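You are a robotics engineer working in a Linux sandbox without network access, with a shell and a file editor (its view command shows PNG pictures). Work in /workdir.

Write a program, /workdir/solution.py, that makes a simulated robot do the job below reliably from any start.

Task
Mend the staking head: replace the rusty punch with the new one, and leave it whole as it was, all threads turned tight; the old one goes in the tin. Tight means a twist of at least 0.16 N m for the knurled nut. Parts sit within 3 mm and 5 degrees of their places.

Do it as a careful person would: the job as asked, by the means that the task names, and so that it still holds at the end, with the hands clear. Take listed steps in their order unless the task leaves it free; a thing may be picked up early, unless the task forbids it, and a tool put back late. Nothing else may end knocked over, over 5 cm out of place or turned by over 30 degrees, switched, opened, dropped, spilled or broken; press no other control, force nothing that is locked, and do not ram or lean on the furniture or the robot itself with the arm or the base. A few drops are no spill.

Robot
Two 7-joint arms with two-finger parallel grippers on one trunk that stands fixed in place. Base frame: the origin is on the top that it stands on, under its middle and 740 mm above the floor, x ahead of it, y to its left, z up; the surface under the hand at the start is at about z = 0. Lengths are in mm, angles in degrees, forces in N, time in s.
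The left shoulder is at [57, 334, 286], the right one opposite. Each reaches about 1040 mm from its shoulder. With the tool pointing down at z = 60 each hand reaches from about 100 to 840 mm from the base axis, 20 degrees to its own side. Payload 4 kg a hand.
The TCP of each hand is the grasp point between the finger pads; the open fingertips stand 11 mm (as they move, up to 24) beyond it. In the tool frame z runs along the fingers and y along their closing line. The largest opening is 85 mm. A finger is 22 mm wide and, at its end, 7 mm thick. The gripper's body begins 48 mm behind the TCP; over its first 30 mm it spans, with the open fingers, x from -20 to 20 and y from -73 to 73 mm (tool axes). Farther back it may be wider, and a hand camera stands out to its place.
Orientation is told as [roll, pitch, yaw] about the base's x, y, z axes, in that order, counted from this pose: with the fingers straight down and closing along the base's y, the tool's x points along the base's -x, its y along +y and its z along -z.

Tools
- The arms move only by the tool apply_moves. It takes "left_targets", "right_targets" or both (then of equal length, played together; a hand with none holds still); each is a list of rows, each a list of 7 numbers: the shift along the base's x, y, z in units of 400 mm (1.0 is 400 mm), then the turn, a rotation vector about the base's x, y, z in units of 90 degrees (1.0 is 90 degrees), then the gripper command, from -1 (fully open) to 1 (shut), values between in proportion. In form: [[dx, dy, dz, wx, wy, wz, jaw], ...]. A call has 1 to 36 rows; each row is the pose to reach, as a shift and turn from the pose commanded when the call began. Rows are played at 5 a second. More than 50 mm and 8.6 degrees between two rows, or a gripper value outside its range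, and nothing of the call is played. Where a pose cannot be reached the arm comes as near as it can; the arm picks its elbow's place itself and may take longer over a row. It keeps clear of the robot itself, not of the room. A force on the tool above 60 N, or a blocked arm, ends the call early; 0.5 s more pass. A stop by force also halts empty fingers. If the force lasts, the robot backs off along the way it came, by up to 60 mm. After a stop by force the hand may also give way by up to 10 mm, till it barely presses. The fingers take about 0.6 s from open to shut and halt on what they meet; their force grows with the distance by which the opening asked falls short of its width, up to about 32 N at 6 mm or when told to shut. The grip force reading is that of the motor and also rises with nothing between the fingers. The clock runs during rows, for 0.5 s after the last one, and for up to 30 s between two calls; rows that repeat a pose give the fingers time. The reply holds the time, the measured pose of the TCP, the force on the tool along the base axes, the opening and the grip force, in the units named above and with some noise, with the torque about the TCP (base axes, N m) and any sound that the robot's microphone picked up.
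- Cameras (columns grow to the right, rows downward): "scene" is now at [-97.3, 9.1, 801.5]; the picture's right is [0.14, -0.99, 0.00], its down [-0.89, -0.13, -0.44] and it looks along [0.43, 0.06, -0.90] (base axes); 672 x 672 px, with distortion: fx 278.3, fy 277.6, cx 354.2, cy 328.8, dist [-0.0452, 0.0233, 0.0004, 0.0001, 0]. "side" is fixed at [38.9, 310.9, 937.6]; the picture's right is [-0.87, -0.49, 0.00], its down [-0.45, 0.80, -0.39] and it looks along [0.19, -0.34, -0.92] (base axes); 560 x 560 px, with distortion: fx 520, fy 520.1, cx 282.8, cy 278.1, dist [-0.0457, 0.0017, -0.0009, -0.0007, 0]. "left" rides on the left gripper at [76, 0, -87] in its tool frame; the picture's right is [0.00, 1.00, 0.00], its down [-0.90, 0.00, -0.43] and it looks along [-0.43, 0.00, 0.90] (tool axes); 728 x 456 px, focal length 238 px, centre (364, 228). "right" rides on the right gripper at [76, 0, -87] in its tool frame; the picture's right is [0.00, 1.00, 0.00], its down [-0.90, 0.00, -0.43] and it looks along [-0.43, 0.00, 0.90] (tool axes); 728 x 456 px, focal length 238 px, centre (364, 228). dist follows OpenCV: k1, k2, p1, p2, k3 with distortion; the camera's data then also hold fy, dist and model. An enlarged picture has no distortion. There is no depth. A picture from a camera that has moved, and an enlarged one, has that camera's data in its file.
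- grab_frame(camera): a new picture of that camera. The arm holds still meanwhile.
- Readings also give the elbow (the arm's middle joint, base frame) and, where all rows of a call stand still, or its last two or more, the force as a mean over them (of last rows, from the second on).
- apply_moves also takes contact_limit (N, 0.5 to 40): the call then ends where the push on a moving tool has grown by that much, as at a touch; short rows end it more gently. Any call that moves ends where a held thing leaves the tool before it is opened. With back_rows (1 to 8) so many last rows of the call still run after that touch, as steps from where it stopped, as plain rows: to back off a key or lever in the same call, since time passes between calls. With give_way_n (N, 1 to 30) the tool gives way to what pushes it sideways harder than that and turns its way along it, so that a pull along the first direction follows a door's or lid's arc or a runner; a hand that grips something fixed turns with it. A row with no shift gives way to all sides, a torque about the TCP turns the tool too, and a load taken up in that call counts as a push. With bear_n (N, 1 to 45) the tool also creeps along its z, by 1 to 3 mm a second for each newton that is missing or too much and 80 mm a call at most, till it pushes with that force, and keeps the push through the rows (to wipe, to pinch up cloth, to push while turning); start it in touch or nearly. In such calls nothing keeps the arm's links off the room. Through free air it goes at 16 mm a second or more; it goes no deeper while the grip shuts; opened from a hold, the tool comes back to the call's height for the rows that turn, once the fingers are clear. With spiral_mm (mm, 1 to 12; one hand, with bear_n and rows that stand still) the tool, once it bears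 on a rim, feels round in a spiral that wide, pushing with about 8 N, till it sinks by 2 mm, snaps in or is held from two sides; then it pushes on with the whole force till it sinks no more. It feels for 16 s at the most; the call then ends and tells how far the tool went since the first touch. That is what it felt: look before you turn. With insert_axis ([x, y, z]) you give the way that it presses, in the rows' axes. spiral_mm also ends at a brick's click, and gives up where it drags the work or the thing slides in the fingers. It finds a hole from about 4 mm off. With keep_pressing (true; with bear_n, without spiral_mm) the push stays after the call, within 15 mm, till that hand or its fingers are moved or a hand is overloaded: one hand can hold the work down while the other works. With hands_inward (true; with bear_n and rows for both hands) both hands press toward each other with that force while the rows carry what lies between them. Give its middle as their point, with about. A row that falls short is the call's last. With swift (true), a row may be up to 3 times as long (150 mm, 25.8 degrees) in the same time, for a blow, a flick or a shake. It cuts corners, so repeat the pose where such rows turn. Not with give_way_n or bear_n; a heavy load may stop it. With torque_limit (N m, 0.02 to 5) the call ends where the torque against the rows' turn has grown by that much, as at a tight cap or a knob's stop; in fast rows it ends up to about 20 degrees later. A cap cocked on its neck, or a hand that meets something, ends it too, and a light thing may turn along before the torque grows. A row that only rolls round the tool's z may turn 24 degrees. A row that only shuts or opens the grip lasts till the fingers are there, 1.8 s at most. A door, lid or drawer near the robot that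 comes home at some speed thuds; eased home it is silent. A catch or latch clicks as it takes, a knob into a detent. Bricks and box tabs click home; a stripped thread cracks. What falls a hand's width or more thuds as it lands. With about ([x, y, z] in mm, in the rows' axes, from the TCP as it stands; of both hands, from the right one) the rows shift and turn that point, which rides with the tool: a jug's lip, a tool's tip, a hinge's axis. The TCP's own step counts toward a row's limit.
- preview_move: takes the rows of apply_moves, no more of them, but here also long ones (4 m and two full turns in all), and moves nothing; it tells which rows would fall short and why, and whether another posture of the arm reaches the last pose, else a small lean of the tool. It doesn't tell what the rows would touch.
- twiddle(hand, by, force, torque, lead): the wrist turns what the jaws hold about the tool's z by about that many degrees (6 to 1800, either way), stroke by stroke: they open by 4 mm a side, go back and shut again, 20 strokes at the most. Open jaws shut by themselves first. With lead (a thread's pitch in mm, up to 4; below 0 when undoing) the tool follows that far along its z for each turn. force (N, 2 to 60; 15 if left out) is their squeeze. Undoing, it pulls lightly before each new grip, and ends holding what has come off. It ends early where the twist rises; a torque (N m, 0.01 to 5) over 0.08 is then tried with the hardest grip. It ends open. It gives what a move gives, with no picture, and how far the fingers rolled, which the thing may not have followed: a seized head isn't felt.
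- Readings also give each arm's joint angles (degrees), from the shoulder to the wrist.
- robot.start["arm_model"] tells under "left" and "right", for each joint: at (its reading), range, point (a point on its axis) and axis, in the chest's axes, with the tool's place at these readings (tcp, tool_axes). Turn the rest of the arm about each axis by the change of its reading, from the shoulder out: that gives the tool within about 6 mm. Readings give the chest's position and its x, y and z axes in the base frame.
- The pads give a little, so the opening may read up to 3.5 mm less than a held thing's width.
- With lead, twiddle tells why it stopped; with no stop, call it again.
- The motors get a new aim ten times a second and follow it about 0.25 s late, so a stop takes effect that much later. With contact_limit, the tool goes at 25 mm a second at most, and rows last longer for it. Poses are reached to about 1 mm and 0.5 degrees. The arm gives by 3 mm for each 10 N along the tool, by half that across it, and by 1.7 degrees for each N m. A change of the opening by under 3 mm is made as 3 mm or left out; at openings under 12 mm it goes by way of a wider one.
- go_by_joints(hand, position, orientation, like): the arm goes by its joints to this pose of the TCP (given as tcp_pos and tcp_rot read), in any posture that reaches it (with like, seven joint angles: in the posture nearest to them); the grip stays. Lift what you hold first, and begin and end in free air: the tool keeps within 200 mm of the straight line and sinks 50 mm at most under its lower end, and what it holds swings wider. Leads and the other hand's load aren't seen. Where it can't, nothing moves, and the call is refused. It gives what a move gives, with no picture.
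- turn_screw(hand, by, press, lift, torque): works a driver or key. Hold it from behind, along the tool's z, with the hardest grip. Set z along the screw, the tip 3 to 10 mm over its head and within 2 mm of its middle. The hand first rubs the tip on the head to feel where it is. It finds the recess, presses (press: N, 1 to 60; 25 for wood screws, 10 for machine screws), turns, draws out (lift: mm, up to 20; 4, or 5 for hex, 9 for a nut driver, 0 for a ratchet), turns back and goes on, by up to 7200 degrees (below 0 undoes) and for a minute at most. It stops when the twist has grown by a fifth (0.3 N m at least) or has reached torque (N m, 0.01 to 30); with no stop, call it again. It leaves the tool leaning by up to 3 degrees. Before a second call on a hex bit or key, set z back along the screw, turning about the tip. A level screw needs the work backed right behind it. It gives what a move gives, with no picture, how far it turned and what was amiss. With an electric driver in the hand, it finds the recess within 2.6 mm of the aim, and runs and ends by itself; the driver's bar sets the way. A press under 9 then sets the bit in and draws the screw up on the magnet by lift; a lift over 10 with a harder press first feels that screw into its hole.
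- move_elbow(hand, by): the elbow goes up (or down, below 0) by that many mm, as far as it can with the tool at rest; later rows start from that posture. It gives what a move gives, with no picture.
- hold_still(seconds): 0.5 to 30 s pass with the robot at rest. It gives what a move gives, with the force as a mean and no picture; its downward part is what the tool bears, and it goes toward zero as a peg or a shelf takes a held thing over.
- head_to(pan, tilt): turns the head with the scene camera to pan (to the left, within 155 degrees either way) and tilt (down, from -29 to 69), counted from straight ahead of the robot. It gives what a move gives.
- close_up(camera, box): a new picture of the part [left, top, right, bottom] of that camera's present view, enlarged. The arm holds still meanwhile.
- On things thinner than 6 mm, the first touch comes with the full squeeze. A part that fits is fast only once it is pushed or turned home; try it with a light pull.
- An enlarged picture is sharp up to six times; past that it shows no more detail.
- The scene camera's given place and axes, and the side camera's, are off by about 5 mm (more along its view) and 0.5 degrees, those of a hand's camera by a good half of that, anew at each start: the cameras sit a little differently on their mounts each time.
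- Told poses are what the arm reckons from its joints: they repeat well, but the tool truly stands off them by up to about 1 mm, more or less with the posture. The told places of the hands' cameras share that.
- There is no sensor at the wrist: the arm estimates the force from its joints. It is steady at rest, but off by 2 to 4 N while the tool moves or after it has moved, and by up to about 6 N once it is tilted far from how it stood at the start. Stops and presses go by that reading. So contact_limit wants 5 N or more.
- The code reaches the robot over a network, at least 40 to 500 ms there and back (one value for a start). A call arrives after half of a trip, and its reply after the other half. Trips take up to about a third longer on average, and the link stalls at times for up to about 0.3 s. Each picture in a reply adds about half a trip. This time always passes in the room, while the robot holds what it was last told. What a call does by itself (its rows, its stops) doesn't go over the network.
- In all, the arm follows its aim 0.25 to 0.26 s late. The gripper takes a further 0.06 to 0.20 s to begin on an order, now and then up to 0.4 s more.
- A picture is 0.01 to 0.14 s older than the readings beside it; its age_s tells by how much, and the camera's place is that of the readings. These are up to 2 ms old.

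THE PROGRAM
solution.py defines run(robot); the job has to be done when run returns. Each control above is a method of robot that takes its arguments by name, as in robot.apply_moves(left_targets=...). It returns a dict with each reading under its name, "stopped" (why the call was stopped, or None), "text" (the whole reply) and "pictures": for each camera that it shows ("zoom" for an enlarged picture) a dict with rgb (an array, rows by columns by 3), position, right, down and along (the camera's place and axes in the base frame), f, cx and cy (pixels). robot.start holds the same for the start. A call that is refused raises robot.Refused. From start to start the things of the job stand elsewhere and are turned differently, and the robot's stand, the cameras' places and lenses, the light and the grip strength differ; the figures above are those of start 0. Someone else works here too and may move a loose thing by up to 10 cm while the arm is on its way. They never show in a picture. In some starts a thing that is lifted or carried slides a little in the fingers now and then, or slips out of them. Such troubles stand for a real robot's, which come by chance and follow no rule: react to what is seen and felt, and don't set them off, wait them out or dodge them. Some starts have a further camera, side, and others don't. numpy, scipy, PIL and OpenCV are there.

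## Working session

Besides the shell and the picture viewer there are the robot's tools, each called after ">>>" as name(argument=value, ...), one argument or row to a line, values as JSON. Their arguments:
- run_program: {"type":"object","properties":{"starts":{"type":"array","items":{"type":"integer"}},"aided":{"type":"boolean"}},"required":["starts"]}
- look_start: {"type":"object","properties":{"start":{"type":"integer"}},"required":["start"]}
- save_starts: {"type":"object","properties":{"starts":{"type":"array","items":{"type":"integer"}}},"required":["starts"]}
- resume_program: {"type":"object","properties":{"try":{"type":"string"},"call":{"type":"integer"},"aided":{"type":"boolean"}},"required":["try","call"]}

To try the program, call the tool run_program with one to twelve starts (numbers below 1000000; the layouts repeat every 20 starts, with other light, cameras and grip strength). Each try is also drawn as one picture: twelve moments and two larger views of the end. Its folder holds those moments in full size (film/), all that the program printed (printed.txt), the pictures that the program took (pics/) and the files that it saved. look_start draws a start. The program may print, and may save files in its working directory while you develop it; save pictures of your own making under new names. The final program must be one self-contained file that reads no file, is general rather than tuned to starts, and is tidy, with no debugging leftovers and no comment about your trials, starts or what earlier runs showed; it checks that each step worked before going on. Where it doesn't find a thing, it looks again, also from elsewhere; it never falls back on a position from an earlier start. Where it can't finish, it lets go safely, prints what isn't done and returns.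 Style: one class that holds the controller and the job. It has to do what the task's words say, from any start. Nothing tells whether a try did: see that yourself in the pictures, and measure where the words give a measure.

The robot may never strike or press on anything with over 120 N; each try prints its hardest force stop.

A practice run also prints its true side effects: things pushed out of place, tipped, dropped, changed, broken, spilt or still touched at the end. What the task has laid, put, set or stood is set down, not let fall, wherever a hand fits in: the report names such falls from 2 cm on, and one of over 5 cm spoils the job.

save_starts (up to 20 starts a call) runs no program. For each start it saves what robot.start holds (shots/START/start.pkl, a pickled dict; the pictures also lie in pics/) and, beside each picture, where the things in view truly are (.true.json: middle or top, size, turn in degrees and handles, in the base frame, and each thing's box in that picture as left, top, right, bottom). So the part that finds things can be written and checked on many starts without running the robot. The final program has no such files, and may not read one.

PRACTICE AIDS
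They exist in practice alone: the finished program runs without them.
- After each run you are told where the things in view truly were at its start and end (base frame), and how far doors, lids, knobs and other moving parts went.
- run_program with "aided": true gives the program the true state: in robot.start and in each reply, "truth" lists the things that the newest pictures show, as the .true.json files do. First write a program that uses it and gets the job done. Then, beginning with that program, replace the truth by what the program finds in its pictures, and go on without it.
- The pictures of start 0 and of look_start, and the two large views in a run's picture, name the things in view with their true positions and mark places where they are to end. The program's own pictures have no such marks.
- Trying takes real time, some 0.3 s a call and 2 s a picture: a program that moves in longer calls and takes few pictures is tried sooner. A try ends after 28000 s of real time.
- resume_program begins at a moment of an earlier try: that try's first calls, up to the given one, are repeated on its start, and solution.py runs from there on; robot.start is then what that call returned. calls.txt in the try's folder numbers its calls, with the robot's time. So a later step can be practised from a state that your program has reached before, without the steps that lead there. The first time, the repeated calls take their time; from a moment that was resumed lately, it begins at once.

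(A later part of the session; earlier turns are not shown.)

View /tmp/m.png

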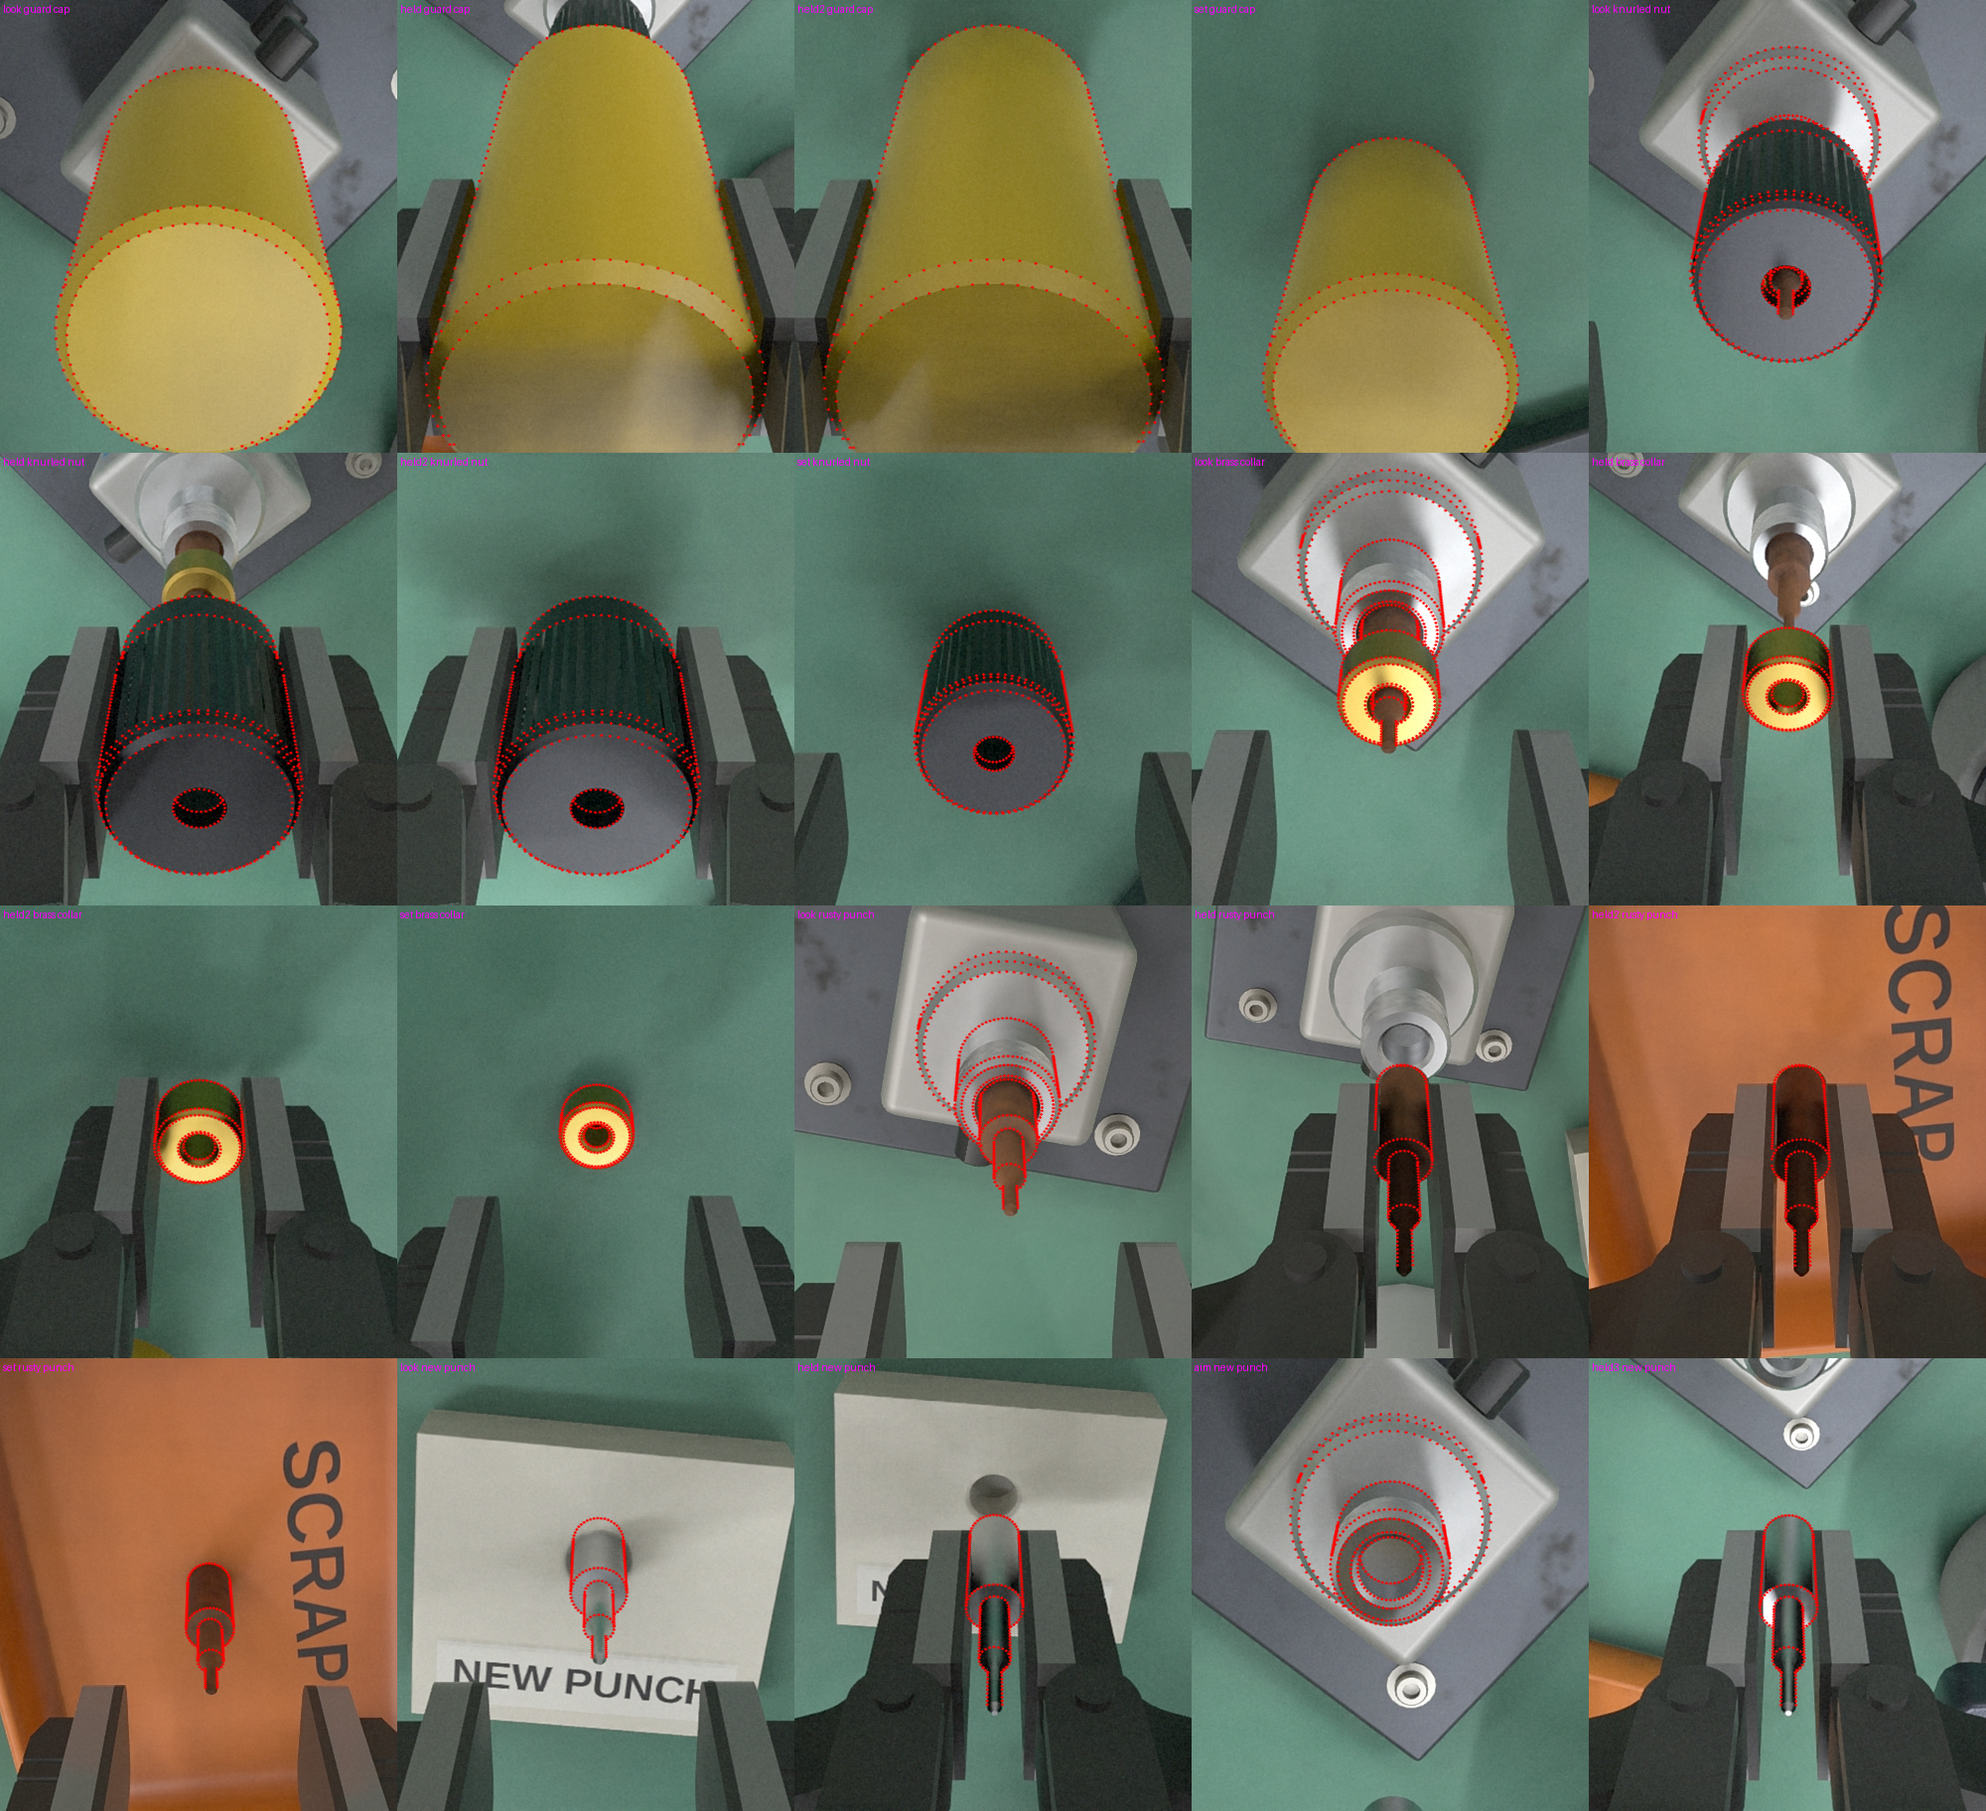

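```bash
cd /workdir; ls; ls dev runs; cat dev/base.py; cat dev/e5.py
```

```text
dev
pics
runs
shots
solution.py
start0
dev:
base.py
ds.py
e1.py
e2.py
e3.py
e4.py
e5.py
mont.py
t1.py
t2.py
t3.py
t4.py
vis.py

runs:
002_start0
003_start0
004_start0
005_start0
006_start0
007_start1
007_start2
007_start4
import numpy as np, cv2, pickle
from scipy.spatial.transform import Rotation as Rot

R0 = np.diag([-1.0, 1.0, -1.0])
def rpy(r):
    return Rot.from_euler('xyz', r, degrees=True)

class B:
    def __init__(self, robot):
        self.robot = robot
        self.last = robot.start
        self.cmd = {}
        self.jaw = {}
        self.n = 0
        self.log = []
        for h in ('left', 'right'):
            self.sync(h)
            w = self.last[h + '_grip_width']
            self.jaw[h] = 1.0 if self.last[h + '_grasp_force'] > 5 else self.j(w)
    def j(self, w):
        return float(np.clip(1 - 2 * w / 85.0, -1, 1))
    def pos(self, h): return np.array(self.last[h + '_tcp_pos'], float)
    def rot(self, h): return rpy(self.last[h + '_tcp_rot'])
    def sync(self, h): self.cmd[h] = (self.pos(h), self.rot(h))
    def call(self, name, **kw):
        r = getattr(self.robot, name)(**kw)
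        self.n += 1
        if 'left_tcp_pos' in r: self.last = r
        self.log.append((name, {k: v for k, v in kw.items() if 'targets' not in k}, {k: v for k, v in r.items()}))
        return r
    def show(self, h, tag=''):
        r = self.last
        extra = [l for l in r['text'].split('\n') if not l.startswith(('left_', 'right_', 'chest', 'head pan', 'clock'))]
        print(self.n, tag, 't', r['clock'], 'p', r[h + '_tcp_pos'], 'r', r[h + '_tcp_rot'], 'cmd', np.round(self.cmd[h][0], 1), 'F', r[h + '_contact_force'], 'T', r[h + '_ft_torque'], 'w', r[h + '_grip_width'], 'g', r[h + '_grasp_force'], 'J', r[h + '_joint angles'], 'stop', r['stopped'], extra)
    def move(self, h, p=None, r=None, w=None, step=40.0, hold=0, tag='', **kw):
        p0, r0 = self.cmd[h]
        p = p0 if p is None else np.array(p, float)
        r = r0 if r is None else (r if isinstance(r, Rot) else rpy(r))
        if w is not None: self.jaw[h] = self.j(w)
        dv = (r * r0.inv()).as_rotvec(degrees=True)
        n = int(max(1, np.ceil(np.linalg.norm(p - p0) / step), np.ceil(np.linalg.norm(dv) / 8.0)))
        if n + hold > 36:
            self.move(h, (p + p0) / 2, Rot.from_rotvec(dv / 2, degrees=True) * r0, None, step, 0, tag, **kw)
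            if self.last['stopped']: return self.last
            return self.move(h, p, r, None, step, hold, tag, **kw)
        rows = [list((p - p0) * k / n / 400) + list(dv * k / n / 90) + [self.jaw[h]] for k in range(1, n + 1)]
        rows += [rows[-1]] * hold
        res = self.call('apply_moves', **{h + '_targets': [[float(x) for x in q] for q in rows]}, **kw)
        self.cmd[h] = (p, r)
        self.show(h, tag)
        if res['stopped'] or 'bear_n' in kw or 'give_way_n' in kw: self.sync(h)
        return res
    def rel(self, h, d, **kw):
        return self.move(h, self.cmd[h][0] + np.array(d, float), **kw)
    def truth(self, r=None):
        return {t['name']: t for t in (r or self.last).get('truth', []) if 'centre' in t}
    def ptruth(self, r):
        for k, t in self.truth(r).items():
            if 'hose' in k or 'leaflet' in k: continue
            print('    ', t)
    def zoom(self, cam, pic, P, half):
        d = np.array(P, float) - pic['position']
        z = d @ pic['along']
        u, v = pic['cx'] + pic['f'] * (d @ pic['right']) / z, pic['cy'] + pic['f'] * (d @ pic['down']) / z
        H, W = pic['rgb'].shape[:2]
        hx, hy = half * W / H, half
        u = np.clip(u, hx, W - hx); v = np.clip(v, hy, H - hy)
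        return self.call('close_up', camera=cam, box=[float(u - hx), float(v - hy), float(u + hx), float(v + hy)])
SH = {'left': np.array([60., 330.]), 'right': np.array([60., -330.])}
class P(B):
    shots = []
    def snap(self, tag, h, point=None, half=45, box=None, cam=None):
        cam = cam or h
        if box is None and point is None:
            r = self.call('grab_frame', camera=cam); pic = r['pictures'][cam]
        else:
            if box is None:
                R = self.rot(h).as_matrix() @ R0
                d = R.T @ (np.array(point, float) - self.pos(h)) - [76, 0, -87]
                z = d @ [-0.4305, 0, 0.9026]
                u, v = 364 + 237.7 * d[1] / z, 228 + 237.7 * (d @ [-0.9026, 0, -0.4305]) / z
                hx = half * 728 / 456
                u = np.clip(u, hx, 728 - hx); v = np.clip(v, half, 456 - half)
                box = [u - hx, v - half, u + hx, v + half]
            r = self.call('close_up', camera=cam, box=[float(x) for x in box]); pic = r['pictures']['zoom']
        pic = dict(pic); pic['rgb'] = cv2.imencode('.png', pic['rgb'])[1]
        self.T.update(self.truth(r))
        self.shots.append(dict(tag=tag, hand=h, cam=cam, pic=pic, pos=self.pos(h), rot=self.last[h + '_tcp_rot'], w=self.last[h + '_grip_width'], truth=self.truth(r), box=box))
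        return r
    def yaw(self, h, p, off=0):
        d = np.array(p[:2]) - SH[h]
        return np.degrees(np.arctan2(d[1], d[0])) + 180 + off
    def goto(self, h, p, yaw, w=None, **kw):
        j7 = self.last[h + '_joint angles'][6]
        sg = 1 if h == 'right' else -1
        y0 = self.cmd[h][1].as_euler('xyz', degrees=True)[2]
        est = j7 + sg * (-((self.yaw(h, p) - self.yaw(h, self.cmd[h][0]) + 180) % 360 - 180))
        dy = (yaw - y0 + 180) % 360 - 180
        dy = min((dy - 360, dy, dy + 360), key=lambda d: abs(est + sg * d))
        p0 = self.cmd[h][0]; n = int(np.ceil(abs(dy) / 170)) or 1
        for k in range(1, n + 1):
            r = self.move(h, p0 + (np.array(p) - p0) * k / n, [0, 0, y0 + dy * k / n], w, **kw)
            if r['stopped']: raise RuntimeError(r['stopped'])
    def m(self, *a, **k):
        r = self.move(*a, **k)
        if r['stopped'] and 'left the tool' in r['stopped']: raise RuntimeError(r['stopped'])
        return r
    def exact(self, h, p):
        self.m(h, p, step=10)
        for k in range(2):
            e = np.array(p) - self.pos(h)
            if np.abs(e).max() > 0.3: self.m(h, self.cmd[h][0] + e, tag='trim')
    def park(self, h):
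        p = self.cmd[h][0]
        self.move(h, [p[0], p[1], max(p[2], 340)], w=85)
        s = 1 if h == 'left' else -1
        q = [380, s * 470, 380]
        if self.last[h + '_joint angles'][6] ** 2 > 100 ** 2:
            p = self.cmd[h][0]
            self.goto(h, p, self.yaw(h, p))
        self.goto(h, q, self.yaw(h, q))
    def far(self, p):
        return max(SH, key=lambda h: np.linalg.norm(np.array(p[:2]) - SH[h]))
    def use(self, h):
        if self.active not in (None, h): self.park(self.active)
        self.active = h
    def over(self, h, p, z, off=0, w=None):
        c = self.cmd[h][0]
        if c[2] < 215: self.m(h, [c[0], c[1], 215])
        self.goto(h, [p[0], p[1], 215], self.yaw(h, p, off), w)
        self.m(h, [p[0], p[1], z])
    def fwd(self, h):
        return self.cmd[h][1].apply([1., 0, 0])
    def pick(self, h, name, dz, w, lift, off=0):
        t = self.T[name]; p = np.array([*t['centre'][:2], t['foot_top_z'][0]])
        top = t['foot_top_z'][1]
        self.over(h, p, top + 45, off, w)
        self.snap('wide ' + name, h)
        t = self.T[name]; p = np.array([*t['centre'][:2], t['foot_top_z'][0]])
        self.snap('look ' + name, h, t['centre'], 55)
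        self.m(h, [p[0], p[1], top + 30]); self.exact(h, p + [0, 0, dz])
        self.snap('between ' + name, h, t['centre'], 60)
        if name == 'knurled nut' and p[2] > 50:
            for k in range(3):
                r = self.call('twiddle', hand=h, by=-1800, force=30, torque=0.6, lead=-1.5); self.sync(h); self.show(h, 'tw')
                if r[h + '_grasp_force'] > 5: break
            self.jaw[h] = 1
        else:
            self.m(h, w=0, hold=1)
        self.m(h, self.cmd[h][0] + [0, 0, lift], step=4, contact_limit=25)
        self.snap('held ' + name, h, self.pos(h) - [0, 0, 18], 75)
    def drop(self, h, name, p, z, w, off=0):
        self.over(h, p, z + 12, off)
        self.snap('held2 ' + name, h, self.pos(h) - [0, 0, 18], 75)
        self.m(h, [p[0], p[1], z - 12], step=2, contact_limit=6, tag='down')
        self.m(h, w=w, hold=1)
        self.m(h, self.cmd[h][0] + [0, 0, 45])
        self.snap('set ' + name, h, [p[0], p[1], 10], 70)
    def fit(self, h, name, c, zlook, z0, z1, limit, off=0):
        self.over(h, c, zlook, off)
        self.m(h, self.cmd[h][0] + 30 * self.fwd(h))
        self.snap('aim ' + name, h, [c[0], c[1], 115], 55)
        self.snap('held3 ' + name, h, self.pos(h) - [0, 0, 18], 75)
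        t = self.T[name]; e = np.array(t['centre'][:2]) - self.pos(h)[:2]; print('in hand', t, self.pos(h))
        if np.abs(e).max() < 1.2: e = e * 0
        self.exact(h, [c[0] - e[0], c[1] - e[1], zlook])
        self.exact(h, [c[0] - e[0], c[1] - e[1], z0])
        self.snap('above ' + name, h, self.pos(h) - [0, 0, 25], 60)
        self.m(h, [*self.cmd[h][0][:2], z1], step=2, contact_limit=limit, tag='insert')
        self.snap('in ' + name, h, self.pos(h) - [0, 0, 25], 60); print(self.T[name])
    def job(self):
        self.T = self.truth(self.robot.start); self.active = None
        for h in SH: self.park(h)
        self.call('head_to', pan=0, tilt=69)
        self.snap('scene', 'left', cam='scene')
        self.snap('scenez', 'left', cam='scene', box=[204, 150, 504, 450])
        T = self.T
        c = np.array(T['staking head']['centre'][:2]); tin = np.array(T['tin']['centre'][:2]); blk = np.array(T['new punch']['centre'][:2])
        leaf = T.get('staking head leaflet')
        front = leaf and leaf['centre'][0] > 0
        for h in SH:
            self.use(h)
            self.over(h, [230, 0], 230, 90 if h == 'right' else -90)
            for w in (85, 40, 14):
                self.m(h, w=w, hold=1)
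                self.snap('cal', h, box=[364 - 175, 230, 364 + 175, 230 + 219] if w == 85 else [364 - 112, 225, 364 + 112, 225 + 140])
        A = self.far(c); spots = []
        for k in range(3):
            best = None
            for x in range(60, 400, 10):
                for y in range(-300, 300, 10):
                    q = np.array([x, y], float)
                    cl = [np.linalg.norm(q - c) - 125, np.linalg.norm(q - tin) - 115, np.linalg.norm(q - blk) - 95, np.linalg.norm(q) - 140]
                    cl += [np.linalg.norm(q - s) - 80 for s in spots] + [np.linalg.norm(q - s) - 160 for s in SH.values()] + [np.linalg.norm(q - SH[A]) - 270]
                    if front:
                        a = np.radians(leaf['yaw'] + 90)
                        cl.append((np.array(leaf['centre'][:2]) - q) @ [np.cos(a), np.sin(a)] - 96 - 60)
                    else: cl.append(c[0] + 55 - x)
                    sc = min(min(cl), 15) - 0.02 * np.linalg.norm(q - c)
                    if best is None or sc > best[0]: best = (sc, q)
            spots.append(best[1]); print('spot', best)
        def off(h, p):
            def cl(o):
                a = np.radians(self.yaw(h, p, o)); cam = np.array(p[:2]) - 80 * np.array([np.cos(a), np.sin(a)]); y = 60 * np.array([-np.sin(a), np.cos(a)])
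                obs = [(c, 40), (np.zeros(2), 70), (SH['left'], 55), (SH['right'], 55)]
                if front: obs += [(np.array(leaf['centre'][:2]) + [0, k], 90) for k in range(-200, 201, 50)]
                return min(np.linalg.norm(q - o_) - r for q in (cam, p[:2] + y, p[:2] - y) for o_, r in obs if np.linalg.norm(o_ - p[:2]) > 5)
            return max(range(-90, 91, 15), key=lambda o: min(cl(o), 70) - 0.05 * abs(o))
        self.use(A)
        self.pick(A, 'guard cap', 64, 70, 85); self.drop(A, 'guard cap', spots[0], 64, 70, off(A, spots[0]))
        self.pick(A, 'knurled nut', 25, 50, 45); self.drop(A, 'knurled nut', spots[1], 25, 50, off(A, spots[1]))
        self.pick(A, 'brass collar', 25.5, 32, 32); self.drop(A, 'brass collar', spots[2], 25.5, 32, off(A, spots[2]))
        h = self.far(tin); self.use(h)
        self.pick(h, 'rusty punch', 37, 28, 25); self.drop(h, 'rusty punch', tin, 41, 28, off(h, tin))
        self.park(h); self.active = None
        self.snap('scenez', 'left', cam='scene', box=[204, 150, 504, 450])
        h = self.far(blk); self.use(h)
        self.pick(h, 'new punch', 37, 28, 25, off(h, blk))
        self.fit(h, 'new punch', c, 170, 145, 126, 8)
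        self.m(h, w=28, hold=1); self.m(h, self.cmd[h][0] + [0, 0, 45]); self.snap('done new punch', h, [*c, 118], 55)
        h = A; self.use(h)
        self.pick(h, 'brass collar', 25.5, 32, 20, off(h, spots[2]))
        self.fit(h, 'brass collar', c, 185, 171, 138, 7)
        self.m(h, w=32, hold=1); self.m(h, self.cmd[h][0] + [0, 0, 35]); self.snap('done brass collar', h, [*c, 118], 55)
        self.pick(h, 'knurled nut', 25, 50, 20, off(h, spots[1]))
        self.fit(h, 'knurled nut', c, 185, 171, 120, 7)
        for k in range(3):
            r = self.call('twiddle', hand=h, by=1800, force=20, torque=0.3, lead=1.5); self.sync(h); self.show(h, 'tw')
            self.snap('tight', h, [*c, 118], 55); print(self.T['knurled nut'])
            if r['stopped']: break
        self.jaw[h] = self.j(50)
        self.m(h, self.cmd[h][0] + [0, 0, 55], w=50); self.snap('done knurled nut', h, [*c, 118], 55)
        self.pick(h, 'guard cap', 64, 70, 20, off(h, spots[0]))
        self.fit(h, 'guard cap', c, 215, 210, 122, 20)
        self.m(h, w=70, hold=1); self.m(h, self.cmd[h][0] + [0, 0, 65]); self.snap('done guard cap', h, [*c, 118], 75)
        self.park(h)
def run(robot):
    p = P(robot)
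    try:
        p.job()
    except RuntimeError as e:
        print('FAILED', e)
        h = p.active
        p.sync(h)
        p.call('hold_still', seconds=2)
        p.snap('lost', h)
        p.park(h)
        p.snap('scenez', 'left', cam='scene', box=[204, 150, 504, 450])
    finally:
        pickle.dump(p.shots, open('shots.pkl', 'wb'))
    print('END', p.last['clock'])
```

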